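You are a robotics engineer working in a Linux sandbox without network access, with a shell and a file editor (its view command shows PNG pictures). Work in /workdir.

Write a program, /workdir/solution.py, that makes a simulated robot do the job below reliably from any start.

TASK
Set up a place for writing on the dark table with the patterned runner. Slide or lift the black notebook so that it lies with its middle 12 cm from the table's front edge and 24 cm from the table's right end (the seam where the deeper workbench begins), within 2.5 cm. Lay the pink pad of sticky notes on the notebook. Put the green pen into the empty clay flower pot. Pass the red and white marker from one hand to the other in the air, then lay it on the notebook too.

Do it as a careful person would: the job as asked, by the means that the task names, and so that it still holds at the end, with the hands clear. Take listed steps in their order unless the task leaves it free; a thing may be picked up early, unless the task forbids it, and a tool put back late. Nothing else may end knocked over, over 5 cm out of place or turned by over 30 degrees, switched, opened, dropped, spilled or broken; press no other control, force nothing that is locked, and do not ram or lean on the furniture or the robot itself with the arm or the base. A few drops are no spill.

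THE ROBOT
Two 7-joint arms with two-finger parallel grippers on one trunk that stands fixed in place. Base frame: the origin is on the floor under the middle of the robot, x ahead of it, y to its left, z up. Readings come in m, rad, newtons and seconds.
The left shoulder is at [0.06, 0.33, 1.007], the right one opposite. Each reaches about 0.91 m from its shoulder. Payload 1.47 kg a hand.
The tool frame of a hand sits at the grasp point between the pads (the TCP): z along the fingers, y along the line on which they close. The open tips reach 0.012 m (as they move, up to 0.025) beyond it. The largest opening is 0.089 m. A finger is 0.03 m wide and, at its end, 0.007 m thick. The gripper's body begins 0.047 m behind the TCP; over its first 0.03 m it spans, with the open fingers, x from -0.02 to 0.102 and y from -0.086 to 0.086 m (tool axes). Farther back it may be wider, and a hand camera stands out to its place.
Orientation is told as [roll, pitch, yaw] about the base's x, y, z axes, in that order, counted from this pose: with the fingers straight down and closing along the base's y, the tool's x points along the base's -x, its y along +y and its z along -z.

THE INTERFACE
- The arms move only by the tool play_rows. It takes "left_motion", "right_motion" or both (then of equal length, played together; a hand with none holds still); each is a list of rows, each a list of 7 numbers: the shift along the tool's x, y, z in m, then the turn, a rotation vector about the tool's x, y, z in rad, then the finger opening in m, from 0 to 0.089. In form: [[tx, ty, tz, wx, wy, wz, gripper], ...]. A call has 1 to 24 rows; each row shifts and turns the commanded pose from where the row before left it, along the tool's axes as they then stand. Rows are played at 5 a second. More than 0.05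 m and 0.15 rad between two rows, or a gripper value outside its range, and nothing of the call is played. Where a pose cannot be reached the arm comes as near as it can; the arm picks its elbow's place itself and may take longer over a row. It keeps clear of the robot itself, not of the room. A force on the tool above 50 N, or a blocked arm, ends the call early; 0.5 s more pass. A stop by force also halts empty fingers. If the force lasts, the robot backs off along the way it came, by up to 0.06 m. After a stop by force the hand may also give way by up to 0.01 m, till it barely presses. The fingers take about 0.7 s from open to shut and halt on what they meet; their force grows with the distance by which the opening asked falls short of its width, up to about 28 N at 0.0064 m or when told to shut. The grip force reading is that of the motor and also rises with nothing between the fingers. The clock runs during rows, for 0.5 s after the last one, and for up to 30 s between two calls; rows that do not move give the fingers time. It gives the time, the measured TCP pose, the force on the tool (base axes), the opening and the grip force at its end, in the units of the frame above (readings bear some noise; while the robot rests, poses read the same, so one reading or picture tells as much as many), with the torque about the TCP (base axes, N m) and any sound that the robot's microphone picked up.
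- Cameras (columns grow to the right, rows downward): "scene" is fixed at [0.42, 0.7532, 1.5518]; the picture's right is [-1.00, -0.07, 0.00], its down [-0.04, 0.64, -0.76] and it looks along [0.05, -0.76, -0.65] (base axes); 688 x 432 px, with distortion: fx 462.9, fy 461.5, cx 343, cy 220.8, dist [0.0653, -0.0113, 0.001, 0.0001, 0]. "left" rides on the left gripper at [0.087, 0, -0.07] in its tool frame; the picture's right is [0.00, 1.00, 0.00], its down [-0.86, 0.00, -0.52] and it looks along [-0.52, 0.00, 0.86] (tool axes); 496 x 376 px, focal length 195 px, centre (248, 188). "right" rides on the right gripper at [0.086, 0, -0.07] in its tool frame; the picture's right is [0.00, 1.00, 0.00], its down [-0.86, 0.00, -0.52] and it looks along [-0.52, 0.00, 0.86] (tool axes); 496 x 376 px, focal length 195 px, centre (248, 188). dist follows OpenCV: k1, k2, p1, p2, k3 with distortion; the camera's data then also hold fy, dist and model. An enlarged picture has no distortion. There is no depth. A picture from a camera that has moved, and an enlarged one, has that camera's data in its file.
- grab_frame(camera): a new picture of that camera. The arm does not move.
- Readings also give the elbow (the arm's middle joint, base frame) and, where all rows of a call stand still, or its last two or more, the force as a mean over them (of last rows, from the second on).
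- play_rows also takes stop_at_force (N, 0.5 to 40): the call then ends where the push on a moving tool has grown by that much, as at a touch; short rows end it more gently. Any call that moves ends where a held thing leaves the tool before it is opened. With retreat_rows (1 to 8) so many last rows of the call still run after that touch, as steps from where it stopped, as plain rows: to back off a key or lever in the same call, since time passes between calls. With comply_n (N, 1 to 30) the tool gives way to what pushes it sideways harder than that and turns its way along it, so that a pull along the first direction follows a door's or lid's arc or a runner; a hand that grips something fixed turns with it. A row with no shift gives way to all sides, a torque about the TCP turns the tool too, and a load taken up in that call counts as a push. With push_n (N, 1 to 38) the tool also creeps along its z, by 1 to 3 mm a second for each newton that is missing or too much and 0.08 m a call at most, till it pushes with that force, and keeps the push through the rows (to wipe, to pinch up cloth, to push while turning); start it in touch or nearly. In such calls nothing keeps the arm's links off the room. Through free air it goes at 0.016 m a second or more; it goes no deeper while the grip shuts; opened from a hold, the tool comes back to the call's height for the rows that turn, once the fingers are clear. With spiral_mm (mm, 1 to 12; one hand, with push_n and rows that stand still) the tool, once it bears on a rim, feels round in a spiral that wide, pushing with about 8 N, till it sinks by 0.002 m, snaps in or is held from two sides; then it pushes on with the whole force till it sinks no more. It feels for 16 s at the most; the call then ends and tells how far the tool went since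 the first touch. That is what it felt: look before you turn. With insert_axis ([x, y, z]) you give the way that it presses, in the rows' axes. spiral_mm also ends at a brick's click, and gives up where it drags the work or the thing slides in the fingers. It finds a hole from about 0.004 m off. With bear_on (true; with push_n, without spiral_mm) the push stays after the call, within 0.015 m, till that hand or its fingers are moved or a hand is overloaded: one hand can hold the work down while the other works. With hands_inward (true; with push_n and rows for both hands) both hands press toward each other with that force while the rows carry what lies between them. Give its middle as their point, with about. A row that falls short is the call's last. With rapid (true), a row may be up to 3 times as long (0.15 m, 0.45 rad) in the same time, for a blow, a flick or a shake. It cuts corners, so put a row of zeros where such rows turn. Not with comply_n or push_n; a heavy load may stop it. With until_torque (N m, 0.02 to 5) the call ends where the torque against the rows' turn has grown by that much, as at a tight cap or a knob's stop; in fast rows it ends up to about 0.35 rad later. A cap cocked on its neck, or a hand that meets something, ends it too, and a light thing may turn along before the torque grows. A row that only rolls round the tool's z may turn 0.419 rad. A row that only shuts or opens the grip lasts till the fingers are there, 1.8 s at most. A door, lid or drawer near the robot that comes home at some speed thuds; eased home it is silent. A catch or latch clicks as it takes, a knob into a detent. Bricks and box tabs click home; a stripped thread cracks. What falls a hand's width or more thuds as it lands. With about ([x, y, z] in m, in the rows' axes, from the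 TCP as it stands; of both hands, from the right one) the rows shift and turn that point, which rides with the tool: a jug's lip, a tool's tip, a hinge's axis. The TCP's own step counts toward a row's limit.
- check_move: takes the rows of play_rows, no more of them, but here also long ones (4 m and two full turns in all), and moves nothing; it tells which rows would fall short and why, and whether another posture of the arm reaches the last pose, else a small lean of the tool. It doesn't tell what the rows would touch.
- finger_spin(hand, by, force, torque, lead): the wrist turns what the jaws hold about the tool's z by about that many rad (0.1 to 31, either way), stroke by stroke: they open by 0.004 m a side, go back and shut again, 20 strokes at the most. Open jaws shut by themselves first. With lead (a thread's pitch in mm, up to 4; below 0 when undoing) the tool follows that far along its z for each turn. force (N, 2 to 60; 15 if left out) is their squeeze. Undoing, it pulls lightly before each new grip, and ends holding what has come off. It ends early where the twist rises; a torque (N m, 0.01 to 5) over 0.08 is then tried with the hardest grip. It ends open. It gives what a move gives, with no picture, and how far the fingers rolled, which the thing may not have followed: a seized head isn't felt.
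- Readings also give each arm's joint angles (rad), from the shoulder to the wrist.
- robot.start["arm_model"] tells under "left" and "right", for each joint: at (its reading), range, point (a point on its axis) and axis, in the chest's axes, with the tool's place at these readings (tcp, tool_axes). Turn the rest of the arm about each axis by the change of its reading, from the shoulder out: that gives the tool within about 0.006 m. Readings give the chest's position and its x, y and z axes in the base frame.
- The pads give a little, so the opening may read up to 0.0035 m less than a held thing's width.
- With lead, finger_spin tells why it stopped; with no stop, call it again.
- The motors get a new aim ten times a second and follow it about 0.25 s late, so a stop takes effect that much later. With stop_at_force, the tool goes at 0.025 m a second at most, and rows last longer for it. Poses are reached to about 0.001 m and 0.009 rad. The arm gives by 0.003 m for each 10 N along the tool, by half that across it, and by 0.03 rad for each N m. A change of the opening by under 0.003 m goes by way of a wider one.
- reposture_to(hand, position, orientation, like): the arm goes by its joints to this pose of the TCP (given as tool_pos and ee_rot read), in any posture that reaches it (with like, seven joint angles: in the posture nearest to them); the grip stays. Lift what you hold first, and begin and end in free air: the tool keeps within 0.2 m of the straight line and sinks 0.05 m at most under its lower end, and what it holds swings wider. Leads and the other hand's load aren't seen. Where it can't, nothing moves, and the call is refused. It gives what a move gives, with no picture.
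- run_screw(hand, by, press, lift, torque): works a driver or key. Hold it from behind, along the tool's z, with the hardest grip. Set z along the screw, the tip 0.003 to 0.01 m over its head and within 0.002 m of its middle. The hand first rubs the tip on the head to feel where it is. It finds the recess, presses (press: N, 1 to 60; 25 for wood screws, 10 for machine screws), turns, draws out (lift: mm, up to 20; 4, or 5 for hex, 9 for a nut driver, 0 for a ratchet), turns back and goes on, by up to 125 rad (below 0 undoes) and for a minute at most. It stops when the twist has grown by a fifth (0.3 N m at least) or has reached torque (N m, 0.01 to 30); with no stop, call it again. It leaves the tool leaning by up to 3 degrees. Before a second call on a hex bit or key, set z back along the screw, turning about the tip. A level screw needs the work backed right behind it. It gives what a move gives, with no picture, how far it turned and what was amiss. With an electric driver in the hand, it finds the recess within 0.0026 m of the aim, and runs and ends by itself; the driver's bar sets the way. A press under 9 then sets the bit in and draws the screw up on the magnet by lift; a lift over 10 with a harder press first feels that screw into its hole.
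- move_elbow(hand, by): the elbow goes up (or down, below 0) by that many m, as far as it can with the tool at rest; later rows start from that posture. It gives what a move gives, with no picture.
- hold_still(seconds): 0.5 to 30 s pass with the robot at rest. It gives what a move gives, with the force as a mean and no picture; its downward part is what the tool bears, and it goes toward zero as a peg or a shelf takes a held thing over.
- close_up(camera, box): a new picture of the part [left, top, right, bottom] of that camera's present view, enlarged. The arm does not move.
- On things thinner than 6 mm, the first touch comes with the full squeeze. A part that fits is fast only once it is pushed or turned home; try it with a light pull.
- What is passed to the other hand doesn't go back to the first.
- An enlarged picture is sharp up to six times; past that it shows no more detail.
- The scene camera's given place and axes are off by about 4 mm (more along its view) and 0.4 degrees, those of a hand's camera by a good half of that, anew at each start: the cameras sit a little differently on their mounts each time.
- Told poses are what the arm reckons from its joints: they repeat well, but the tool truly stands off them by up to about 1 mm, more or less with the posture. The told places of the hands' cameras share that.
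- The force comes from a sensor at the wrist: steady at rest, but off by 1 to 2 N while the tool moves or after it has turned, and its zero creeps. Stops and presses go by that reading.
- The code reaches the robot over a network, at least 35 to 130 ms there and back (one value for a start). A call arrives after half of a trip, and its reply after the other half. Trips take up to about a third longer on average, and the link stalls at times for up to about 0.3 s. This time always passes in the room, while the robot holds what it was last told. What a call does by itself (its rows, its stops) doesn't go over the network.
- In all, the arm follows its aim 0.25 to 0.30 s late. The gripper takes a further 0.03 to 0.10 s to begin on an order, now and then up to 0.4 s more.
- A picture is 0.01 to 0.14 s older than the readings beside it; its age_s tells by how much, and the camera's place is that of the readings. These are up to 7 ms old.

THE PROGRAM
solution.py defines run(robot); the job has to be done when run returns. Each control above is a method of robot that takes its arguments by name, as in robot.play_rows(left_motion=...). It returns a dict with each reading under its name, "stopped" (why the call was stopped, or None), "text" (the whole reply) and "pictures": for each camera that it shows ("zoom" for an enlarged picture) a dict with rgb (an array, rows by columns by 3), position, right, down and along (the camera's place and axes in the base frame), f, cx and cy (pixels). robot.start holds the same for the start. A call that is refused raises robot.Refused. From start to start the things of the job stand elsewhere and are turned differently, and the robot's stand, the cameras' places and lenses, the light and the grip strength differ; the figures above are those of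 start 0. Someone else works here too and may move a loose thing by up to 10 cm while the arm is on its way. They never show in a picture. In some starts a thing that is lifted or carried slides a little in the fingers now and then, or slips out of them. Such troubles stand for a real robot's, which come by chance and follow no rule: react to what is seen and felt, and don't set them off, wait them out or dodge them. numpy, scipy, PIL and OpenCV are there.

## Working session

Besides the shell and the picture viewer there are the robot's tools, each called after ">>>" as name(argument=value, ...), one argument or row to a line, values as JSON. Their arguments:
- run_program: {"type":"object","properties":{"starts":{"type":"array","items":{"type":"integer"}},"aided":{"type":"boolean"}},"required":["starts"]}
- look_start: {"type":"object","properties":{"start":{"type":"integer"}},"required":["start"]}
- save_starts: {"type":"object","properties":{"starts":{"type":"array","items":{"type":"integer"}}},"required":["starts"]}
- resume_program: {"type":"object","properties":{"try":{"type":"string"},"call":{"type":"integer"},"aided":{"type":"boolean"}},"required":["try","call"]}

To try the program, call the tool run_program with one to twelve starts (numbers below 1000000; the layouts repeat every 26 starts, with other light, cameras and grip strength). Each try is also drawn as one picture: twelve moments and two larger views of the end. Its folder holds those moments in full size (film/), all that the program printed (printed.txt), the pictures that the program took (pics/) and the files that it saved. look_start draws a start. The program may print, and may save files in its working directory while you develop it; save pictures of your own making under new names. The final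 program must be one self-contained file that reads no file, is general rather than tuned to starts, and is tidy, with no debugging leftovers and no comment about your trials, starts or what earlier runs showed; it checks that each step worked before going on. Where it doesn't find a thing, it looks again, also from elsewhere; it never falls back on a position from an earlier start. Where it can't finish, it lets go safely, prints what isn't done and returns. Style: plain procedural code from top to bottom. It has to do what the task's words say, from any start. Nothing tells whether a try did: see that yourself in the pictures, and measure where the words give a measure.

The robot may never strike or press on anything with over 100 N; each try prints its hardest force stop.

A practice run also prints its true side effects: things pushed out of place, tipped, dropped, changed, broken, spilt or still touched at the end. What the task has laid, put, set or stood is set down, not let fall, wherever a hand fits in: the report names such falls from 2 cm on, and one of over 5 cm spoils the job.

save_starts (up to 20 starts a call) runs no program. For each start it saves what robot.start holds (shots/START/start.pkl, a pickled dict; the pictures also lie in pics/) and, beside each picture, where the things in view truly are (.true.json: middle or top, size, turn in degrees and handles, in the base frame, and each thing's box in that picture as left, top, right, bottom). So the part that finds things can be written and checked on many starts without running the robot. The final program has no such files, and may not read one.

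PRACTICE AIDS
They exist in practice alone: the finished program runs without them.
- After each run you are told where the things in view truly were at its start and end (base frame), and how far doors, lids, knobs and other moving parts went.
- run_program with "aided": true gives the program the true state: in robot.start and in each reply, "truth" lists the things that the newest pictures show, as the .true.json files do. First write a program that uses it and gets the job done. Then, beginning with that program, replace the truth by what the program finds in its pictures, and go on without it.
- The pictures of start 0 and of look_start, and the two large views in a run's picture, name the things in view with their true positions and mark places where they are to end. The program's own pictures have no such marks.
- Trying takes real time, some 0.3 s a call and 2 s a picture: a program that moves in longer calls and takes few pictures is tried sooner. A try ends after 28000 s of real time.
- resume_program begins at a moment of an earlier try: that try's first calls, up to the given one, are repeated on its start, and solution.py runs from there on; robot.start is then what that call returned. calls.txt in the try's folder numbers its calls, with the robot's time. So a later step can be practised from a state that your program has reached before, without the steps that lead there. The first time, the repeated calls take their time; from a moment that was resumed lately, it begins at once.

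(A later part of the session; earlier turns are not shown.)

>>> run_program(
  starts=[2,4,7,13,18,24],
  aided=true,
)

```text
start 2: the program ran to its end; ended at 149 s after 88 calls; force stops 0; side effects: none; picture: runs/009_start2/film.png
truly, at the start (base frame, m): black notebook middle [0.5, 0.071, 0.909], turned 0.0 degrees; dark table top top [0.54, -0.22, 0.9], turned -90.0 degrees; sticky notes middle [0.635, 0.105, 0.905], turned 88.0 degrees; pen middle [0.546, 0.331, 0.905], turned -15.0 degrees; clay plant pot middle [0.661, -0.018, 0.95], turned 99.0 degrees; marker pen middle [0.676, -0.212, 0.909], turned 84.0 degrees; notebook cover middle [0.501, 0.071, 0.917], turned to -0.0 degrees (shut 0.0, open 178.0); bottle opener middle [0.505, -0.396, 0.906], turned -146.0 degrees; elastic band middle [0.552, 0.071, 0.918], slid to -0.0 (shut 0.0, open 0.029)
truly, at the end (base frame, m): black notebook middle [0.5, 0.071, 0.909], turned 0.0 degrees; dark table top top [0.54, -0.22, 0.9], turned -90.0 degrees; sticky notes middle [0.635, 0.105, 0.905], turned 88.0 degrees; pen middle [0.546, 0.331, 0.905], turned -15.0 degrees; clay plant pot middle [0.661, -0.018, 0.95], turned 99.0 degrees; marker pen middle [0.676, -0.212, 0.909], turned 84.0 degrees; bottle opener middle [0.505, -0.396, 0.906], turned -146.0 degrees; hex driver middle [0.564, 0.431, 0.908], turned -88.0 degrees; hex driver middle [0.565, 0.411, 0.908], turned -88.0 degrees; hex driver middle [0.562, 0.45, 0.908], turned -88.0 degrees; hex driver middle [0.566, 0.393, 0.908], turned -86.0 degrees; red battery lead middle [0.72, 0.37, 0.992]; black battery lead middle [0.725, 0.369, 0.995]; balance lead middle [0.726, 0.36, 0.979]; red battery lead middle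 [0.758, 0.378, 0.996]
truly, parts that move: notebook cover turns from 0 (shut) to 178 (open) degrees: -0 at the start, -0 to -0 on the way, -0 at the end; elastic band slides from 0 (shut) to 29 (open) mm: -0 at the start, -0 to -0 on the way, 0 at the end; carton outer flap turns from 0 (shut) to 110 (open) degrees: 112 at the start, 112 to 112 on the way, 112 at the end; carton inner flap turns from 0 (shut) to 110 (open) degrees: 122 at the start, 122 to 122 on the way, 122 at the end; carton inner flap turns from 0 (shut) to 110 (open) degrees: 107 at the start, 107 to 107 on the way, 107 at the end; carton inner flap turns from 0 (shut) to 110 (open) degrees: 122 at the start, 122 to 122 on the way, 122 at the end; toadstool garden turns from 0 (shut) to 360 (open) degrees: -0 at the start, -0 to -0 on the way, -0 at the end; key ring turns from -5 (shut) to 150 (open) degrees: -0.5 at the start, -0.5 to -0.5 on the way, -0.5 at the end
Trying again to slide the notebook to its place: the notebook is no longer where it was
Trying again to slide the notebook to its place: the notebook is no longer where it was
Trying again to slide the notebook to its place: the notebook is no longer where it was
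Trying again to slide the notebook to its place: the notebook is no longer where it was
Trying again to slide the notebook to its place: the notebook is no longer where it was
Trying again to slide the notebook to its place: the notebook is no longer where it was
Stopping: the notebook is no longer where it was
Not done: slide the notebook to its place
Not done: lay the pad on the notebook
Not done: put the pen into the pot
Not done: pass the marker over and lay it on the notebook

start 4: the program ran to its end; ended at 175 s after 103 calls; force stops 0; side effects: none; picture: runs/009_start4/film.png
truly, at the start (base frame, m): black notebook middle [0.55, 0.121, 0.909], turned 0.0 degrees; dark table top top [0.59, -0.17, 0.9], turned -90.0 degrees; sticky notes middle [0.692, 0.192, 0.905], turned 170.0 degrees; pen middle [0.645, 0.341, 0.905], turned -72.0 degrees; clay plant pot middle [0.699, 0.042, 0.95], turned 88.0 degrees; marker pen middle [0.74, -0.342, 0.909], turned 54.0 degrees; notebook cover middle [0.551, 0.121, 0.917], turned to -0.0 degrees (shut 0.0, open 178.0); elastic band middle [0.603, 0.121, 0.918], slid to -0.0 (shut 0.0, open 0.029); bottle opener middle [0.555, -0.346, 0.906], turned -146.0 degrees
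truly, at the end (base frame, m): black notebook middle [0.623, -0.133, 0.909], turned 1.0 degrees; dark table top top [0.59, -0.17, 0.9], turned -90.0 degrees; sticky notes middle [0.692, 0.192, 0.905], turned 170.0 degrees; pen middle [0.645, 0.341, 0.905], turned -72.0 degrees; clay plant pot middle [0.699, 0.042, 0.95], turned 88.0 degrees; marker pen middle [0.74, -0.342, 0.909], turned 54.0 degrees; hex driver middle [0.616, 0.442, 0.908], turned -86.0 degrees; hex driver middle [0.615, 0.461, 0.908], turned -88.0 degrees; hex driver middle [0.614, 0.48, 0.908], turned -88.0 degrees; bottle opener middle [0.555, -0.346, 0.906], turned -146.0 degrees; hex driver middle [0.613, 0.499, 0.908], turned -88.0 degrees; nut bag middle [0.549, 0.706, 0.929], turned -43.0 degrees
truly, parts that move: notebook cover turns from 0 (shut) to 178 (open) degrees: -0 at the start, -0 to -0 on the way, -0 at the end; elastic band slides from 0 (shut) to 29 (open) mm: -0 at the start, -0 to -0 on the way, 0 at the end; carton outer flap turns from 0 (shut) to 110 (open) degrees: 112 at the start, 112 to 112 on the way, 112 at the end; carton inner flap turns from 0 (shut) to 110 (open) degrees: 122 at the start, 122 to 122 on the way, 122 at the end; key ring turns from -5 (shut) to 150 (open) degrees: -0.5 at the start, -0.5 to -0.5 on the way, -0.5 at the end; toadstool garden turns from 0 (shut) to 360 (open) degrees: -0 at the start, -0 to -0 on the way, -0 at the end; winding key turns from 0 (shut) to 190 (open) degrees: -0 at the start, -0 to -0 on the way, -0 at the end
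Trying again to slide the notebook to its place: the notebook is no longer where it was
Trying again to slide the notebook to its place: the notebook is no longer where it was
Trying again to slide the notebook to its place: the notebook is no longer where it was
Trying again to slide the notebook to its place: the notebook is no longer where it was
Trying again to slide the notebook to its place: the notebook is no longer where it was
Trying again to slide the notebook to its place: the notebook is no longer where it was
Stopping: the notebook is no longer where it was
Not done: slide the notebook to its place
Not done: lay the pad on the notebook
Not done: put the pen into the pot
Not done: pass the marker over and lay it on the notebook

start 7: the program ran to its end; ended at 237 s after 147 calls; force stops 0; side effects: sticky notes was dropped, not set down; sticky notes was let fall 16 cm into its place; picture: runs/009_start7/film.png
truly, at the start (base frame, m): black notebook middle [0.45, 0.071, 0.909], turned 0.0 degrees; dark table top top [0.49, -0.22, 0.9], turned -90.0 degrees; sticky notes middle [0.57, 0.25, 0.905], turned -29.0 degrees; pen middle [0.425, 0.278, 0.905], turned 91.0 degrees; clay plant pot middle [0.601, -0.006, 0.95], turned 99.0 degrees; marker pen middle [0.694, -0.242, 0.909], turned -146.0 degrees; notebook cover middle [0.451, 0.071, 0.917], turned to -0.0 degrees (shut 0.0, open 178.0); elastic band middle [0.503, 0.071, 0.918], slid to -0.0 (shut 0.0, open 0.029)
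truly, at the end (base frame, m): black notebook middle [0.522, -0.195, 0.909], turned 0.0 degrees; dark table top top [0.49, -0.22, 0.9], turned -90.0 degrees; sticky notes middle [0.535, -0.072, 0.918], turned 7.0 degrees; pen middle [0.425, 0.278, 0.905], turned 91.0 degrees; clay plant pot middle [0.601, -0.006, 0.95], turned 99.0 degrees; marker pen middle [0.694, -0.242, 0.909], turned -146.0 degrees; hex driver middle [0.514, 0.43, 0.908], turned -88.0 degrees; hex driver middle [0.515, 0.411, 0.908], turned -88.0 degrees; hex driver middle [0.513, 0.449, 0.908], turned -88.0 degrees; hex driver middle [0.516, 0.392, 0.908], turned -86.0 degrees; bottle opener middle [0.455, -0.396, 0.906], turned -146.0 degrees; key ring middle [0.486, -0.375, 0.903], turned to -0.5 degrees (shut -5.0, open 150.0); red battery lead middle [0.67, 0.37, 0.992]; black battery lead middle [0.675, 0.369, 0.995]; notebook cover middle [0.523, -0.195, 0.917], turned to -0.0 degrees (shut 0.0, open 178.0); battery charger middle [0.66, 0.446, 0.917], turned -75.0 degrees
truly, parts that move: notebook cover turns from 0 (shut) to 178 (open) degrees: -0 at the start, -0 to -0 on the way, -0 at the end; elastic band slides from 0 (shut) to 29 (open) mm: -0 at the start, -0 to 2.1 on the way, 2.1 at the end; carton outer flap turns from 0 (shut) to 110 (open) degrees: 112 at the start, 112 to 112 on the way, 112 at the end; carton inner flap turns from 0 (shut) to 110 (open) degrees: 122 at the start, 122 to 122 on the way, 122 at the end; carton inner flap turns from 0 (shut) to 110 (open) degrees: 107 at the start, 107 to 107 on the way, 107 at the end; toadstool garden turns from 0 (shut) to 360 (open) degrees: -0 at the start, -0 to -0 on the way, -0 at the end; key ring turns from -5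 (shut) to 150 (open) degrees: -0.5 at the start, -0.5 to -0.5 on the way, -0.5 at the end; carton inner flap turns from 0 (shut) to 110 (open) degrees: 122 at the start, 107 to 122 on the way, 107 at the end
Trying again to slide the notebook to its place: the notebook is no longer where it was
Trying again to slide the notebook to its place: the notebook is no longer where it was
Trying again to slide the notebook to its place: the notebook is no longer where it was
Trying again to lay the pad on the notebook: the pad is not in the left hand
Trying again to lay the pad on the notebook: the right hand cannot get at the pad
Trying again to lay the pad on the notebook: the right hand cannot get at the pad
Trying again to lay the pad on the notebook: the right hand cannot get at the pad
Trying again to lay the pad on the notebook: the right hand cannot get at the pad
Trying again to lay the pad on the notebook: the right hand cannot get at the pad
Stopping: the right hand cannot get at the pad
Not done: lay the pad on the notebook
Not done: put the pen into the pot
Not done: pass the marker over and lay it on the notebook

start 13: the program ran to its end; ended at 415 s after 256 calls; force stops 0; side effects: none; picture: runs/009_start13/film.png
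truly, at the start (base frame, m): black notebook middle [0.55, 0.121, 0.909], turned 0.0 degrees; dark table top top [0.59, -0.17, 0.9], turned -90.0 degrees; sticky notes middle [0.7, 0.18, 0.905], turned -90.0 degrees; pen middle [0.581, 0.302, 0.905], turned -137.0 degrees; clay plant pot middle [0.706, 0.067, 0.95], turned 89.0 degrees; marker pen middle [0.776, -0.151, 0.909], turned -155.0 degrees; notebook cover middle [0.551, 0.121, 0.917], turned to -0.0 degrees (shut 0.0, open 178.0); bottle opener middle [0.555, -0.346, 0.906], turned -146.0 degrees; elastic band middle [0.603, 0.121, 0.918], slid to -0.0 (shut 0.0, open 0.029); key ring middle [0.586, -0.325, 0.903], turned to -0.5 degrees (shut -5.0, open 150.0)
truly, at the end (base frame, m): black notebook middle [0.62, -0.145, 0.909], turned 0.0 degrees; dark table top top [0.59, -0.17, 0.9], turned -90.0 degrees; sticky notes middle [0.616, -0.091, 0.923], turned -91.0 degrees; pen middle [0.709, 0.054, 0.966], turned 114.0 degrees; clay plant pot middle [0.706, 0.067, 0.95], turned 89.0 degrees; marker pen middle [0.617, -0.184, 0.928], turned 15.0 degrees; hex driver middle [0.616, 0.442, 0.908], turned -86.0 degrees; bottle opener middle [0.555, -0.346, 0.906], turned -146.0 degrees; key ring middle [0.586, -0.325, 0.903], turned to -0.5 degrees (shut -5.0, open 150.0)
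truly, parts that move: notebook cover turns from 0 (shut) to 178 (open) degrees: -0 at the start, -0 to -0 on the way, -0 at the end; elastic band slides from 0 (shut) to 29 (open) mm: -0 at the start, -0 to 2.9 on the way, 2.9 at the end; key ring turns from -5 (shut) to 150 (open) degrees: -0.5 at the start, -0.5 to -0.5 on the way, -0.5 at the end; carton outer flap turns from 0 (shut) to 110 (open) degrees: 112 at the start, 112 to 112 on the way, 112 at the end; carton inner flap turns from 0 (shut) to 110 (open) degrees: 122 at the start, 107 to 122 on the way, 107 at the end; toadstool garden turns from 0 (shut) to 360 (open) degrees: -0 at the start, -0 to -0 on the way, -0 at the end; carton inner flap turns from 0 (shut) to 110 (open) degrees: 122 at the start, 122 to 122 on the way, 122 at the end; carton inner flap turns from 0 (shut) to 110 (open) degrees: 107 at the start, 107 to 107 on the way, 107 at the end
Trying again to lay the pad on the notebook: the right hand cannot get at the pad
Trying again to lay the pad on the notebook: the right hand cannot get at the pad

start 18: the program ran to its end; ended at 199 s after 120 calls; force stops 0; side effects: none; picture: runs/009_start18/film.png
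truly, at the start (base frame, m): black notebook middle [0.5, 0.121, 0.909], turned 0.0 degrees; dark table top top [0.54, -0.17, 0.9], turned -90.0 degrees; sticky notes middle [0.65, 0.18, 0.905], turned -90.0 degrees; pen middle [0.561, 0.31, 0.905], turned -28.0 degrees; clay plant pot middle [0.666, 0.056, 0.95], turned -103.0 degrees; marker pen middle [0.763, -0.301, 0.911], turned -8.0 degrees; notebook cover middle [0.501, 0.121, 0.917], turned to -0.0 degrees (shut 0.0, open 178.0); bottle opener middle [0.505, -0.346, 0.906], turned -146.0 degrees; elastic band middle [0.553, 0.121, 0.918], slid to -0.0 (shut 0.0, open 0.029)
truly, at the end (base frame, m): black notebook middle [0.5, 0.121, 0.909], turned 0.0 degrees; dark table top top [0.54, -0.17, 0.9], turned -90.0 degrees; sticky notes middle [0.65, 0.18, 0.905], turned -90.0 degrees; pen middle [0.561, 0.31, 0.905], turned -28.0 degrees; clay plant pot middle [0.666, 0.056, 0.95], turned -103.0 degrees; marker pen middle [0.763, -0.301, 0.911], turned -8.0 degrees; hex driver middle [0.566, 0.442, 0.908], turned -86.0 degrees; hex driver middle [0.565, 0.461, 0.908], turned -88.0 degrees; hex driver middle [0.564, 0.48, 0.908], turned -88.0 degrees; bottle opener middle [0.505, -0.346, 0.906], turned -146.0 degrees; hex driver middle [0.563, 0.499, 0.908], turned -88.0 degrees; key ring middle [0.536, -0.325, 0.903], turned to -0.5 degrees (shut -5.0, open 150.0); red battery lead middle [0.72, 0.42, 0.992]; black battery lead middle [0.725, 0.419, 0.995]; pack A yellow plug middle [0.722, 0.476, 0.992], turned 7.0 degrees; notebook cover middle [0.501, 0.121, 0.917], turned to -0.0 degrees (shut 0.0, open 178.0)
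truly, parts that move: notebook cover turns from 0 (shut) to 178 (open) degrees: -0 at the start, -0 to -0 on the way, -0 at the end; elastic band slides from 0 (shut) to 29 (open) mm: -0 at the start, -0 to -0 on the way, 0 at the end; carton outer flap turns from 0 (shut) to 110 (open) degrees: 112 at the start, 112 to 112 on the way, 112 at the end; carton inner flap turns from 0 (shut) to 110 (open) degrees: 122 at the start, 107 to 122 on the way, 107 at the end; toadstool garden turns from 0 (shut) to 360 (open) degrees: -0 at the start, -0 to -0 on the way, -0 at the end; key ring turns from -5 (shut) to 150 (open) degrees: -0.5 at the start, -0.5 to -0.5 on the way, -0.5 at the end
Trying again to slide the notebook to its place: the notebook is no longer where it was
Trying again to slide the notebook to its place: the notebook is no longer where it was
Trying again to slide the notebook to its place: the notebook is no longer where it was
Trying again to slide the notebook to its place: the notebook is no longer where it was
Trying again to slide the notebook to its place: the notebook is no longer where it was
Trying again to slide the notebook to its place: the notebook is no longer where it was
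Stopping: the notebook is no longer where it was
Not done: slide the notebook to its place
Not done: lay the pad on the notebook
Not done: put the pen into the pot
Not done: pass the marker over and lay it on the notebook

start 24: the program ran to its end; ended at 353 s after 209 calls; force stops 0; side effects: none; picture: runs/009_start24/film.png
truly, at the start (base frame, m): black notebook middle [0.55, 0.121, 0.909], turned 0.0 degrees; dark table top top [0.59, -0.17, 0.9], turned -90.0 degrees; sticky notes middle [0.7, 0.18, 0.905], turned -90.0 degrees; pen middle [0.638, 0.326, 0.905], turned -108.0 degrees; clay plant pot middle [0.728, 0.054, 0.95], turned -93.0 degrees; marker pen middle [0.822, -0.259, 0.909], turned 79.0 degrees; notebook cover middle [0.551, 0.121, 0.917], turned to -0.0 degrees (shut 0.0, open 178.0)
truly, at the end (base frame, m): black notebook middle [0.621, -0.144, 0.909], turned 0.0 degrees; dark table top top [0.59, -0.17, 0.9], turned -90.0 degrees; sticky notes middle [0.616, -0.092, 0.923], turned -90.0 degrees; pen middle [0.746, 0.029, 0.974], turned 120.0 degrees; clay plant pot middle [0.728, 0.054, 0.95], turned -93.0 degrees; marker pen middle [0.62, -0.185, 0.929], turned -165.0 degrees; hex driver middle [0.616, 0.442, 0.908], turned -86.0 degrees; hex driver middle [0.615, 0.461, 0.908], turned -88.0 degrees; bottle opener middle [0.555, -0.346, 0.906], turned -146.0 degrees; hex driver middle [0.614, 0.48, 0.908], turned -88.0 degrees; hex driver middle [0.613, 0.499, 0.908], turned -88.0 degrees; key ring middle [0.586, -0.325, 0.903], turned to -0.5 degrees (shut -5.0, open 150.0); nut bag middle [0.549, 0.706, 0.929], turned -43.0 degrees
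truly, parts that move: notebook cover turns from 0 (shut) to 178 (open) degrees: -0 at the start, -0 to -0 on the way, -0 at the end; carton outer flap turns from 0 (shut) to 110 (open) degrees: 112 at the start, 112 to 112 on the way, 112 at the end; elastic band slides from 0 (shut) to 29 (open) mm: -0 at the start, -0 to -0 on the way, 0 at the end; carton inner flap turns from 0 (shut) to 110 (open) degrees: 122 at the start, 107 to 122 on the way, 107 at the end; key ring turns from -5 (shut) to 150 (open) degrees: -0.5 at the start, -0.5 to -0.5 on the way, -0.5 at the end; toadstool garden turns from 0 (shut) to 360 (open) degrees: -0 at the start, -0 to -0 on the way, -0 at the end; winding key turns from 0 (shut) to 190 (open) degrees: -0 at the start, -0 to -0 on the way, -0 at the end; carton inner flap turns from 0 (shut) to 110 (open) degrees: 107 at the start, 107 to 107 on the way, 107 at the end
Trying again to slide the notebook to its place: the notebook is no longer where it was
```

```bash
cd /workdir; ls; cat build.sh; wc -l src/*; cat src/a_head.py src/b_see.py
```

```text
L
__pycache__
acc.py
ba.pkl
ba.py
base.py
build.sh
data.py
ed.py
grid.py
mock.py
mont.py
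pics
runs
shots
show.py
solution.py
src
start0
t1.py
t2.py
t3.py
t4.py
t5.py
t6.py
t7.py
t8.py
t9.py
#!/bin/sh
cd /workdir
if [ "$1" = final ]; then cat src/[a-y]_*.py > solution.py; else cat src/[a-z]_*.py > solution.py; fi
python3 -m py_compile solution.py && wc -l solution.py
   50 src/a_head.py
  228 src/b_see.py
  198 src/c_plan.py
  138 src/d_move.py
  189 src/e_look.py
  487 src/f_job.py
   66 src/z_debug.py
 1356 total
"""Set up a place for writing on the dark table.

The hand cameras survey the table and find its front edge and right end. The
notebook is slid to its place under two fingertips, the pad is laid on it, the
pen is stood in the pot, and the marker is passed from the right hand to the
left and laid beside the pad. Each step is checked by eye before the next.

Lengths are in metres and angles in degrees. `w` is a dict that holds the
robot, its latest readings and what has been seen so far.
"""
import itertools

import cv2
import numpy as np
from scipy.optimize import least_squares
from scipy.spatial.transform import Rotation

# The job
TABLE_HEIGHT = 0.90
FROM_FRONT, FROM_END = 0.12, 0.24
SIZE = {
    "notebook": np.array([0.150, 0.211, 0.018]),
    "pad": np.array([0.076, 0.076, 0.010]),
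    "pen": np.array([0.142, 0.010, 0.010]),
    "marker": np.array([0.135, 0.018, 0.018]),
    "pot": np.array([0.110, 0.110, 0.100]),
}
BAND = 0.0525  # from the notebook's middle to its elastic band
POT_RINGS = [(0, 0.055), (0.02, 0.054), (0.05, 0.046), (0.075, 0.042), (0.1, 0.038)]  # depth under the rim, radius

X, Y, UP = np.eye(3)


def unit(vector):
    return vector / np.linalg.norm(vector)


def ramp(value, zero, one):
    """0 at `zero`, 1 at `one`, straight in between and flat outside."""
    return np.clip((value - zero) / (one - zero), 0, 1)


def heading(vector):
    return np.degrees(np.arctan2(vector[1], vector[0]))


def toward(angle):
    return np.array([np.cos(np.radians(angle)), np.sin(np.radians(angle)), 0.0])


# ---------------------------------------------------------------- pictures

# For each thing: the turns to try, and the least score that counts as seen.
SEARCH = {
    "front edge": (np.arange(-12, 13, 1.5), 0.4),
    "seam": (np.arange(-12, 13, 1.0), 0.35),
    "notebook": (np.arange(-180, 180, 3.0), 0.5),
    "pad": (np.arange(-45, 45, 7.5), 0.55),
    "pen": (np.arange(-180, 180, 5.0), 0.5),
    "marker": (np.arange(-180, 180, 7.5), 0.6),
    "pot": (np.zeros(1), 0.45),
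}


def camera_axes(picture):
    return np.column_stack([picture["right"], picture["down"], picture["along"]])


def remounted(picture, mount):
    """The picture with its camera shifted and turned by the mount's error."""
    axes = camera_axes(picture)
    right, down, along = (axes @ Rotation.from_rotvec(mount[3:]).as_matrix()).T
    return dict(picture, position=picture["position"] + axes @ mount[:3],
                right=right, down=down, along=along)


def mount_error(pictures):
    """The camera's error on its mount: rays to the same spot have to meet."""
    sift = cv2.SIFT_create(contrastThreshold=0.02)
    spots = []
    for picture in pictures:
        grey = cv2.cvtColor(picture["rgb"], cv2.COLOR_RGB2GRAY)
        keys, marks = sift.detectAndCompute(grey, None)
        rays = (np.array([key.pt for key in keys]) + 0.25 - [picture["cx"], picture["cy"]]) / picture["f"]
        off_hand = (rays[:, 1] < 0.09) | ((rays[:, 1] < 0.57) & (abs(rays[:, 0]) < 0.32))
        spots.append((np.c_[rays, np.ones(len(rays))][off_hand], marks[off_hand]))
    first, second, rays = [], [], []
    for i, j in itertools.combinations(range(len(pictures)), 2):
        for best, next_best in cv2.BFMatcher().knnMatch(spots[i][1], spots[j][1], k=2):
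            if best.distance < 0.8 * next_best.distance:
                first.append(i)
                second.append(j)
                rays.append((spots[i][0][best.queryIdx], spots[j][0][best.trainIdx]))
    rays = np.array(rays)
    mount = np.zeros(6)
    if len(rays) < 30:
        return mount

    def misses(mount):
        cameras = [remounted(picture, mount) for picture in pictures]
        axes = np.array([camera_axes(camera) for camera in cameras])
        places = np.array([camera["position"] for camera in cameras])
        a = np.einsum("nij,nj->ni", axes[first], rays[:, 0])
        b = np.einsum("nij,nj->ni", axes[second], rays[:, 1])
        base = places[second] - places[first]
        normal_a, normal_b = np.cross(base, a), np.cross(base, b)
        return pictures[0]["f"] * (normal_a * b).sum(1) / np.sqrt((normal_a ** 2 + normal_b ** 2).sum(1))

    for pixels in (8, 1.5, 0.8):
        good = abs(misses(mount)) < pixels
        mount = least_squares(lambda m: np.r_[misses(m)[good], m / 0.01], mount,
                              x_scale=0.001, loss="soft_l1", f_scale=0.3).x
    return mount


def pixels_of(picture, points):
    """Column and row of each point, and whether it falls inside the picture."""
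    x, y, depth = np.moveaxis((points - picture["position"]) @ camera_axes(picture), -1, 0)
    x, y = x / np.maximum(depth, 1e-3), y / np.maximum(depth, 1e-3)
    square = np.minimum(x * x + y * y, 2)
    k1, k2 = picture.get("dist", (0, 0))[:2]
    swell = 1 + square * (k1 + square * k2)
    column = picture["f"] * x * swell + picture["cx"] - 0.5
    row = picture.get("fy", picture["f"]) * y * swell + picture["cy"] - 0.5
    height, width = picture["rgb"].shape[:2]
    inside = (column > 2) & (column < width - 3) & (row > 2) & (row < height - 3)
    return column.astype(np.float32), row.astype(np.float32), inside


def flat_view(picture, centre, axes, half, cell):
    """The picture as it lies on a plane; rows run along axes[0], columns along axes[1]."""
    a, b = np.meshgrid(*(np.arange(-n, n + 1) * cell for n in half), indexing="ij")
    column, row, inside = pixels_of(picture, centre + a[..., None] * axes[0] + b[..., None] * axes[1])
    blur = 0.4 * cell * picture["f"] / np.linalg.norm(centre - picture["position"])
    rgb = cv2.GaussianBlur(picture["rgb"].astype(np.float32) / 255, (0, 0), max(blur, 0.6))
    return cv2.remap(rgb, column, row, cv2.INTER_LINEAR, borderMode=cv2.BORDER_REPLICATE), inside


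def cues(rgb, cell):
    """Maps of the colours and edges by which the things are told apart."""
    hue, saturation, value = cv2.split(cv2.cvtColor(rgb, cv2.COLOR_RGB2HSV))
    red, green, blue = cv2.split(rgb)

    def hue_near(middle, width):
        return ramp(abs((hue - middle + 180) % 360 - 180), 1.6 * width, width)

    def relief(kind, rows, columns):
        window = np.ones((2 * round(rows / cell) + 1, 2 * round(columns / cell) + 1), np.uint8)
        return cv2.morphologyEx(np.log(value + 0.03), kind, window)

    shade = np.log(cv2.GaussianBlur(rgb, (0, 0), 0.0012 / cell) + 0.03)
    down, across = np.gradient(shade, cell, axis=(0, 1))
    straight, skew = (down ** 2 - across ** 2).sum(2), (2 * down * across).sum(2)
    strength = np.hypot(straight, skew) + 15 ** 2
    light = ramp(value - float(np.clip(np.median(value), 0.22, 0.55)), 0.12, 0.36)
    pale = light * ramp(saturation, 0.58, 0.45)
    glare = ramp(value, 0.7, 1.0)  # bright reds fade and turn yellowish
    burnt_out = ramp(np.minimum(red, blue), 0.8, 0.92)
    return {
        "red": hue_near(-1 + 4 * glare, 9) * ramp(saturation + 0.12 * glare, 0.3, 0.5) * ramp(value, 0.12, 0.3),
        "green": hue_near(120, 32) * ramp(saturation, 0.15, 0.35) * ramp(value, 0.06, 0.15),
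        "clay": hue_near(18 + 8 * glare, 7) * ramp(saturation + 0.08 * glare, 0.33, 0.48) * ramp(value, 0.15, 0.35),
        "white": light * ramp(saturation, 0.3, 0.16),
        "glint": ramp(relief(cv2.MORPH_TOPHAT, 0.008, 0.008), 0.15, 0.6) * ramp(saturation, 0.55, 0.4),
        "pale": pale,
        "pink": pale * np.maximum(ramp(red + 2 * blue - 3 * green, 0.02, 0.12), burnt_out),
        "warm": np.clip(shade[..., 0] - shade[..., 2], -0.2, 0.3),
        "wood": hue_near(30, 12) * ramp(saturation, 0.25, 0.45),
        "crack": ramp(relief(cv2.MORPH_BLACKHAT, 0, 0.004), 0.05, 0.25),
        "stripe": ramp(relief(cv2.MORPH_BLACKHAT, 0.007, 0.007), 0.03, 0.25) * ramp(saturation, 0.4, 0.25),
        "busy": ramp(np.sqrt(strength), 60, 160),
        "straight": straight / strength,
        "skew": skew / strength,
    }


def pattern(name, half, cell, angle, eye):
    """The features of a thing turned by `angle` and seen from `eye`, each a list of (cue, weight, area)."""
    a, b = np.meshgrid(*(np.arange(-half, half + 1, dtype=np.float32) * cell,) * 2, indexing="ij")
    cos, sin, _ = map(float, toward(angle))
    u, v = a * cos + b * sin, b * cos - a * sin

    def between(value, low, high):
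        return ramp(np.minimum(value - low, high - value), -cell / 2, cell / 2)

    def line(value):
        return between(value, -0.001, 0.001)

    def rod(cue, start, end, radius, weight=1.0):
        length = between(u, start, end)
        return [(cue, weight, length * ramp(abs(v), 1.3 * radius, 0.3 * radius)),
                (cue, -0.8 * weight, length * ramp(abs(v), radius, 2.5 * radius) * (abs(v) < 3 * radius))]

    if name == "front edge":
        length = abs(v) < 0.15
        return [[("edge", 1, length * line(u))],
                [("wood", 1, length * between(u, -0.02, 0)), ("wood", -1, length * between(u, 0, 0.03))]]
    if name == "seam":
        length = abs(u) < 0.14
        return [[("crack", 1, length * line(v)), ("crack", -1, length * between(abs(v), 0.005, 0.012))]]
    if name == "notebook":
        wide, long = SIZE[name][:2] / 2
        out = np.maximum(abs(u) - wide, abs(v) - long)
        off_band = np.where(abs(v) < long, abs(u - BAND), 1)
        sides = [("edge", 0.8, line(u - side * wide) * (abs(v) < long)) for side in (-1, 1)]
        sides += [("edge", -0.8, line(v - side * long) * (abs(u) < wide)) for side in (-1, 1)]
        band = [("stripe", 1, between(off_band, -1, 0.0035)), ("stripe", -1, between(off_band, 0.0035, 0.012))]
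        cooler = [("warm", 4, between(out, 0.004, 0.02)), ("warm", -4, between(out, -0.018, -0.002)),
                  ("seen", 0.5, out < 0), ("busy", -0.5, between(out, -0.016, -0.006))]
        return [[side, ("seen", 0.2, out < 0)] for side in sides] + [band, band, cooler]
    if name == "pad":
        out = np.maximum(abs(u), abs(v)) - SIZE[name][0] / 2
        return [[("pink", 1, out < 0), ("pink", -0.7, between(out, 0.008, 0.016))],
                [("pale", 1, ramp(out, 0.003, -0.008) * (out > -0.014)),
                 ("pale", -0.8, ramp(out, -0.002, 0.01) * (out < 0.014))]]
    if name == "pen":
        beyond = between(abs(u + 0.021), 0.043, 0.065) * (abs(v) < 0.005)
        return [rod("green", -0.062, 0.02, 0.005, 0.75) + rod("glint", 0.054, 0.066, 0.003, 0.3)
                + [("green", -0.5, beyond), ("glint", -0.3, between(u, 0.026, 0.048) * (abs(v) < 0.004))]]
    if name == "marker":
        beyond = between(abs(u), 0.074, 0.088) * (abs(v) < 0.015)
        return [rod("red", 0.02, 0.0675, 0.009, 0.75) + rod("red", -0.0675, -0.06, 0.009, 0.25)
                + [("red", -0.5, beyond)],
                rod("white", -0.06, 0.02, 0.009)]
    rings = [(depth / (eye[2] + depth), radius) for depth, radius in POT_RINGS]
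    out = np.min([np.hypot(u - k * eye[0], v - k * eye[1]) - (1 - k) * radius for k, radius in rings], axis=0)
    return [[("clay", 1, between(out, -0.007, 0)), ("clay", -0.8, between(out, 0.001, 0.008))]]


def best_match(picture, name, centre, span, axes, angles, cell):
    """Slide and turn a thing's pattern over a plane: (score, middle, angle).

    The score is the geometric mean over its features, so that each has to show.
    """
    size = np.hypot(*SIZE[name][:2]) / 2 + 0.025 if name in SIZE else 0.155
    half = round(size / cell)
    slack = np.round(np.array(span) / cell).astype(int)
    rgb, inside = flat_view(picture, centre, axes, slack + half, cell)
    maps = {cue: (values * inside).astype(np.float32) for cue, values in dict(cues(rgb, cell), seen=1).items()}
    eye = picture["position"] - centre if max(span) < 0.1 else UP
    best = (-np.inf, centre, 0.0)
    for angle in angles:
        straight, skew, _ = map(float, toward(2 * angle))
        maps["edge"] = straight * maps["straight"] + skew * maps["skew"]
        features = pattern(name, half, cell, angle, eye)
        scores = 1.0
        for feature in features:
            kernels = {}
            for cue, weight, area in feature:
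                kernels[cue] = kernels.get(cue, 0) + weight * area / area.sum()
            fit = sum(cv2.matchTemplate(maps[cue], kernel.astype(np.float32), cv2.TM_CCORR)
                      for cue, kernel in kernels.items())
            scores = scores * np.clip(fit, 0.01, 1.1) ** (1 / len(features))
        if scores.max() > best[0]:
            shift = (np.unravel_index(scores.argmax(), scores.shape) - slack) * cell
            best = (float(scores.max()), centre + shift @ np.array(axes), float(angle))
    return best


def locate(picture, name, centre, span, axes=(X, Y), in_hand=False):
    """Find a thing on a plane within `span` of `centre`, or return None.

    A thing in a hand is partly hidden, and points roughly along axes[0].
    """
    angles, least = SEARCH[name]
    if in_hand:
        angles, least = angles[abs(angles) <= 60], 0.55 * least
    _, middle, angle = best_match(picture, name, centre, span, axes, angles, 0.002 if name == "seam" else 0.003)
    if name == "pot":
        span = (0.025, 0.025)
    else:
        span, angles = (0.007, 0.007), angle + np.linspace(-0.8, 0.8, 11) * (angles[1] - angles[0])
    score, middle, angle = best_match(picture, name, middle, span, axes, angles, 0.0008)
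    if score < least:
        return None
    return {"name": name, "middle": middle, "along": toward(angle)[:2] @ np.array(axes), "score": score}
```

```bash
cd /workdir; cat src/c_plan.py src/d_move.py
```

```text
# ------------------------------------------------------ poses and free room
#
# A pose is [x, y, z, yaw, roll, pitch]: from fingers down, the hand pitches
# about its closing line, rolls about its heading and yaws. Its camera is on
# the side opposite the heading. The functions here take one pose or many.

SHOULDER = {"left": np.array([0.06, 0.33, 1.007]), "right": np.array([0.06, -0.33, 1.007])}
OTHER = {"left": "right", "right": "left"}
UPPER_ARM, FOREARM, WRIST_BACK, WRIST_SIDE = 0.2977, 0.3512, 0.247, 0.076
STRETCH = UPPER_ARM + FOREARM - 0.003
FINGERS_DOWN = np.diag([-1.0, 1.0, -1.0])
WIDE = 0.089
CAMERA = np.array([0.087, 0.0, -0.07])
CAMERA_AXES = np.array([[0.0, -0.856, -0.517], [1.0, 0.0, 0.0], [0.0, -0.517, 0.856]])

# The hands keep out of the crowded parts of the table, the runner and the far
# left. For each, from the table's front right corner: front, right, left, top.
CROWDED = [(0.365, -1.0, 0.49, 0.18), (0.42, 0.45, 2.0, 0.35), (0.34, 0.6, 2.0, 0.35),
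           (0.245, 0.755, 2.0, 0.115), (0.2, 0.82, 2.0, 0.07), (0.0, 0.96, 2.0, 0.2)]


def tool_axes(poses):
    return Rotation.from_euler("ZXY", poses[..., 3:], degrees=True).as_matrix() @ FINGERS_DOWN


def unwound(hand, poses):
    """The poses with their yaw counted so that the wrist never passes its stop."""
    poses = np.array(poses, float)
    outward = heading((poses[..., :3] - SHOULDER[hand]).T)
    poses[..., 3] = outward + (poses[..., 3] - outward) % 360
    return poses


def arm_shape(hand, poses):
    """The distance from shoulder to wrist, the sine of the wrist's bend, and its twist."""
    axes = tool_axes(poses)
    fingers = axes[..., 2]
    flange = poses[..., :3] - WRIST_BACK * fingers - SHOULDER[hand]
    forearm = flange
    for _ in range(4):
        side = forearm - fingers * np.sum(forearm * fingers, -1, keepdims=True)
        bend = np.linalg.norm(side, axis=-1)
        wrist = flange - WRIST_SIDE * side / bend[..., None]
        span = np.linalg.norm(wrist, axis=-1)
        dip = np.arccos(np.clip((FOREARM ** 2 + span ** 2 - UPPER_ARM ** 2) / (2 * FOREARM * span), -1, 1))
        slope = np.arcsin(wrist[..., 2] / span) - dip - 0.22
        outward = np.arctan2(wrist[..., 1], wrist[..., 0])
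        forearm = np.stack([np.cos(slope) * np.cos(outward), np.cos(slope) * np.sin(outward), np.sin(slope)], -1)
    twist = np.degrees(np.arctan2(np.sum(side * axes[..., 1], -1), np.sum(side * axes[..., 0], -1)))
    turned = poses[..., 3] - heading(np.moveaxis(poses[..., :3] - SHOULDER[hand], -1, 0))
    return span, bend, turned - (turned - twist) % 360


def in_reach(hand, poses, spare=1.0):
    """Whether the elbow stays bent and the wrist off its stop and its straight position."""
    span, bend, twist = arm_shape(hand, poses)
    return ((span < STRETCH - 0.006 * spare) & (span > 0.22)
            & (bend > 0.25 + 0.15 * spare) & (abs(twist) < 168 - 8 * spare))


def tip_length(opening):
    """How far the fingertips stand beyond the grasp point; they swing on an arc."""
    return np.sqrt(0.055 ** 2 - (opening / 2 - 0.009) ** 2) - 0.030


def hand_balls(opening):
    """The hand's shape as balls (x, y, z, radius) in its tool frame."""
    tip, half = tip_length(opening), opening / 2
    balls = [(0.093, 0, -0.08, 0.021), (0.06, 0, -0.105, 0.01), (-0.04, 0, -0.095, 0.022),
             (-0.04, 0, -0.115, 0.022), (0.003, 0, -0.07, 0.026), (0, 0, -0.15, 0.045),
             (0, 0, -0.2, 0.05), (0, 0, -0.25, 0.06)]
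    for side in (-1, 1):
        balls += [(0, side * (half + 0.018), tip - 0.055, 0.015), (0, side * (half + 0.032), -0.07, 0.012),
                  (0.003, side * 0.03, -0.07, 0.026), (0, side * 0.02, -0.11, 0.035)]
        for x in (-0.009, 0.009):
            balls += [(x, side * (half + 0.003), tip - 0.004, 0.004), (x, side * (half + 0.007), tip - 0.017, 0.007),
                      (x, side * (half + 0.007), tip - 0.035, 0.008)]
    return np.array(balls)


def placed(poses, points):
    """Points of the tool frame in the base frame."""
    return poses[..., None, :3] + points @ np.swapaxes(tool_axes(poses), -1, -2)


def outline(thing):
    """Nine points spread over a thing."""
    length, width, _ = SIZE[thing["name"]] * (0.38 if thing["name"] == "pot" else 0.5)
    across = thing.get("across", np.cross(UP, thing["along"]))
    return np.array([thing["middle"] + a * length * thing["along"] + b * width * across
                     for a in (-1, 0, 1) for b in (-1, 0, 1)])


def outside(thing, points):
    """How far points lie outside a thing's footprint (below 0: inside)."""
    offset = points - thing["middle"]
    if thing["name"] == "pot":
        return np.linalg.norm(offset[..., :2], axis=-1) - SIZE["pot"][0] / 2
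    length, width, _ = SIZE[thing["name"]] / 2
    return np.maximum(abs(offset @ thing["along"]) - length, abs(offset @ np.cross(UP, thing["along"])) - width)


def clearance(w, hand, poses, opening, ignore=()):
    """The least gap between the hand, with what it holds, and all but the table top.

    A held thing gets room to sag, and the drop at the table's front edge counts as in its way.
    """
    balls = hand_balls(opening)
    load = w["held"][hand]
    points, radii = placed(poses, balls[:, :3]), balls[:, 3]
    if load and load["name"] not in ignore:
        carried = placed(poses, outline(load))
        sagged = carried - 0.4 * np.linalg.norm((carried - poses[..., None, :3])[..., :2], axis=-1)[..., None] * UP
        points, radii = np.concatenate([points, carried, sagged], axis=-2), np.r_[radii, np.full(18, 0.004)]
    back, left, height = np.moveaxis((points - w["corner"]) @ w["table axes"], -1, 0)
    gaps = [np.max([front - back, start - left, left - end, height - top], axis=0) for front, start, end, top in CROWDED]
    for name, thing in w["things"].items():
        if name in ignore:
            continue
        beside = outside(thing, points)
        if name != "pot":
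            gaps.append(np.maximum(beside, points[..., 2] - thing["foot"] - SIZE[name][2]))
            continue
        above = height - SIZE[name][2]
        gaps.append(np.hypot(beside + 0.003 - 0.15 * np.minimum(above, 0), np.maximum(above, 0)) - 0.004)
        if w["pen in pot"]:
            gaps.append(np.maximum(beside - 0.015, above - 0.05))
    if "hand" not in ignore:
        others = hand_balls(w["opening"][OTHER[hand]])
        for middle, radius in zip(placed(pose_of(w, OTHER[hand]), others[:, :3]), others[:, 3]):
            gaps.append(np.linalg.norm(points - middle, axis=-1) - radius - 0.015)
    gap = (np.min(gaps, axis=0) - radii).min(-1)
    if load:
        behind_edge = (placed(poses, load["middle"][None])[..., 0, :] - w["corner"]) @ w["table axes"][:, 0]
        gap = np.minimum(gap, 0.3 * (behind_edge - 0.02))
    return gap


def ranked(w, hand, poses, costs, opening, ignore=()):
    """Numbers of the poses that are in reach and clear, the cheapest and roomiest first."""
    poses = unwound(hand, poses)
    numbers = np.flatnonzero(in_reach(hand, poses))
    if len(numbers) == 0:
        return numbers
    gaps = clearance(w, hand, poses[numbers], opening, ignore)
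    turns = abs(poses[numbers, 3] - pose_of(w, hand)[3])
    order = np.argsort(np.array(costs)[numbers] + 4 * ramp(gaps, 0.025, 0) ** 2 + turns / 360)
    return numbers[order][gaps[order] > -0.001]


def easiest(w, hand, poses, costs, opening, ignore=()):
    order = ranked(w, hand, poses, costs, opening, ignore)
    if len(order) == 0:
        raise RuntimeError(f"the {hand} hand has no clear pose in reach")
    return unwound(hand, poses[order[0]])


def pose_with(point, at, yaw, roll=0.0, pitch=0.0):
    """The pose so turned that has the tool-frame `point` at the place `at`."""
    pose = np.array([0.0, 0.0, 0.0, yaw, roll, pitch])
    pose[:3] = at - tool_axes(pose) @ point
    return pose


def shifted(pose, shift):
    return pose + np.r_[shift, 0, 0, 0]


def lowest_tip(pose, opening):
    """Height of the lowest corner of the fingertips."""
    tip = tip_length(opening)
    corners = [(a * x, b * (opening / 2 + y), tip - z) for a in (-1, 1) for b in (-1, 1)
               for x, y, z in ((0.013, 0.006, 0), (0.015, 0.006, 0.004), (0.01, 0.014, 0.01))]
    return placed(pose, np.array(corners))[:, 2].min()


def drawn_in(hand, poses):
    """The poses, moved toward the shoulder as far as needed to be in reach."""
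    poses = np.array(poses, float)
    inward = SHOULDER[hand][:2] - poses[..., :2]
    inward /= np.linalg.norm(inward, axis=-1, keepdims=True)
    for _ in range(40):
        too_far = arm_shape(hand, poses)[0] >= STRETCH - 0.006
        if not too_far.any():
            break
        poses[..., :2] += 0.005 * inward * too_far[..., None]
    return poses


def steps_through(poses, stride, turn):
    """Poses at most `stride` and `turn` apart on the lines through the given ones."""
    steps = []
    for start, end in zip(poses, poses[1:]):
        count = max(np.linalg.norm((end - start)[:3]) / stride, abs((end - start)[3:]).sum() / turn)
        steps += list(np.linspace(start, end, int(np.ceil(count)) + 1)[1:])
    return np.array(steps or poses[-1:])


# ------------------------------------------------------------------ moving

PARKED = {"left": [0.36, 0.42, 1.2, 90, 0, 0], "right": [0.36, -0.42, 1.2, 270, 0, 0]}


def pose_of(w, hand):
    turn = Rotation.from_euler("xyz", w["reading"][hand + "_ee_rot"])
    return unwound(hand, np.r_[w["reading"][hand + "_tool_pos"], turn.as_euler("ZXY", degrees=True)])


def rows_for(start, steps, opening):
    poses = np.vstack([start, steps])
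    axes = tool_axes(poses)
    shifts = np.einsum("nji,nj->ni", axes[:-1], np.diff(poses[:, :3], axis=0))
    turns = Rotation.from_matrix(np.swapaxes(axes[:-1], 1, 2) @ axes[1:]).as_rotvec()
    return np.c_[shifts, turns, np.full(len(steps), opening)].tolist()


def check_hold(w, hand):
    """Raise if the fingers are not as far apart as what they should hold is wide."""
    load = w["held"][hand]
    if load and not -0.006 < w["reading"][hand + "_grip_width"] - SIZE[load["name"]][1] < 0.007:
        w["held"][hand] = None
        raise RuntimeError(f"the {load['name']} is not in the {hand} hand")


def pause(w, hand):
    """Give the fingers a moment to settle, and check that they still hold."""
    w["reading"] = w["robot"].hold_still(seconds=0.5)
    check_hold(w, hand)


def glide(w, hand, poses, stride=0.035, **options):
    """Move on straight lines through the poses. True if a touch that was asked for ended it."""
    for _ in range(3):
        start = pose_of(w, hand)
        poses = steps_through([start, *poses], stride, 8.1)
        rows = rows_for(start, poses, w["opening"][hand])
        for first in range(0, len(rows), 24):
            w["reading"] = w["robot"].play_rows(**{hand + "_motion": rows[first:first + 24]}, **options)
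            stop = w["reading"]["stopped"]
            check_hold(w, hand)
            if stop:
                break
        if not stop or "held thing left" not in stop:
            break
        # This stop also comes where the fingers only leave what they pressed on.
        pause(w, hand)
        poses = poses[np.linalg.norm((poses - pose_of(w, hand)) * [1, 1, 1, 0.002, 0.002, 0.002], axis=1).argmin():]
    if stop and "stop_at_force" in options:
        return True
    if stop:
        raise RuntimeError(stop)
    miss = pose_of(w, hand) - poses[-1]
    if np.linalg.norm(miss[:3]) > 0.012 or abs(miss[3:]).max() > 4:
        raise RuntimeError(f"the {hand} hand did not get where it was sent")
    return False


def feel(w, hand, pose, force=4):
    """Move slowly to the pose and stop at a touch. True if there was one."""
    return glide(w, hand, [pose], 0.004, stop_at_force=force)


def set_fingers(w, hand, opening, rows=1):
    """Open or shut the fingers; more rows do it more slowly."""
    openings = np.linspace(min(w["reading"][hand + "_grip_width"], WIDE), opening, rows + 1)[1:]
    w["opening"][hand] = opening
    w["reading"] = w["robot"].play_rows(**{hand + "_motion": [[0.0] * 6 + [max(float(g), 0.0)] for g in openings]})


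def ways_between(start, goal):
    """The straight way, then ways that go up, round and upright, the plainest first."""
    yield [start, goal]
    for aside, rise, pull, tilt in itertools.product((0, 0.15, -0.15), (0, 0.04, 0.08, 0.13, 0.19),
                                                     (0, 0.06, 0.14), (1, 0)):
        height = max(start[2], goal[2]) + rise
        first, last = (shifted(pose, (height - pose[2]) * UP) for pose in (start, goal))
        between = [shifted(pose, aside * Y - pull * X) * [1, 1, 1, 1, tilt, tilt] for pose in (first, last)]
        yield [start, first, *between, last, goal]
        yield [start, first, np.mean(between, axis=0), goal]


def travel(w, hand, goal):
    """Go to a pose by the first way that is clear and in reach, or else by the roomiest."""
    start, goal = pose_of(w, hand), unwound(hand, goal)
    opening = max(w["opening"][hand], w["reading"][hand + "_grip_width"])
    ends = clearance(w, hand, np.array([start, goal]), opening)
    least_lack, best = 0.012, None
    for way in ways_between(start, goal):
        way = np.vstack([drawn_in(hand, steps_through(way, 0.075, 24))[:-1], goal])
        steps = steps_through([start, *way], 0.01, 5)
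        if not in_reach(hand, steps, 0)[3:].all():
            continue
        from_ends = np.linalg.norm(steps[:, None, :3] - [start[:3], goal[:3]], axis=2)
        wanted = np.minimum((ends + 0.1 * from_ends).min(1) - 0.004, 0.015)
        lack = (wanted - clearance(w, hand, steps, opening)).max()
        if lack < least_lack - 0.001:
            rows = rows_for(start, way[:24], w["opening"][hand])
            if "fall short" not in w["robot"].check_move(**{hand + "_motion": rows})["text"]:
                least_lack, best = lack, way
        if least_lack < 0.001:
            break
    if best is None:
        raise RuntimeError(f"the {hand} hand finds no clear way")
    glide(w, hand, best, 0.026 if w["held"][hand] else 0.04)


def withdraw(w, hand, back=0.0, up=0.0):
    """Take the hand slowly back along its fingers, and upward."""
    pose = pose_of(w, hand)
    goal = shifted(pose, up * UP - back * tool_axes(pose)[:, 2])
    glide(w, hand, drawn_in(hand, steps_through([pose, goal], 0.012, 8)), 0.02)


def swing(w, hand, pose):
    """Go through free air, by the joints, to a pose with the elbow up."""
    pose = unwound(hand, pose)
    outward = np.radians(heading(pose[:3] - SHOULDER[hand]))
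    sign = 1 if hand == "right" else -1
    like = [sign * outward, 0.0, 0.0, 1.5, 0.0, 1.5, sign * (outward + np.pi - np.radians(pose[3]))]
    turn = Rotation.from_euler("ZXY", pose[3:], degrees=True).as_euler("xyz")
    w["reading"] = w["robot"].reposture_to(hand=hand, position=pose[:3].tolist(), orientation=turn.tolist(),
                                           like=[float(angle) for angle in like])


def park(w, hand):
    """Take the empty hand out of the way, in front of the table."""
    pose = pose_of(w, hand)
    goal = np.array(PARKED[hand], float)
    if np.linalg.norm(pose[:3] - goal[:3]) < 0.02:
        return
    goal[3] = np.clip(pose[3], 70, 290)
    travel(w, hand, goal)
    if abs(w["reading"][hand + "_joint angles"][2]) > 0.6:
        swing(w, hand, goal)
```

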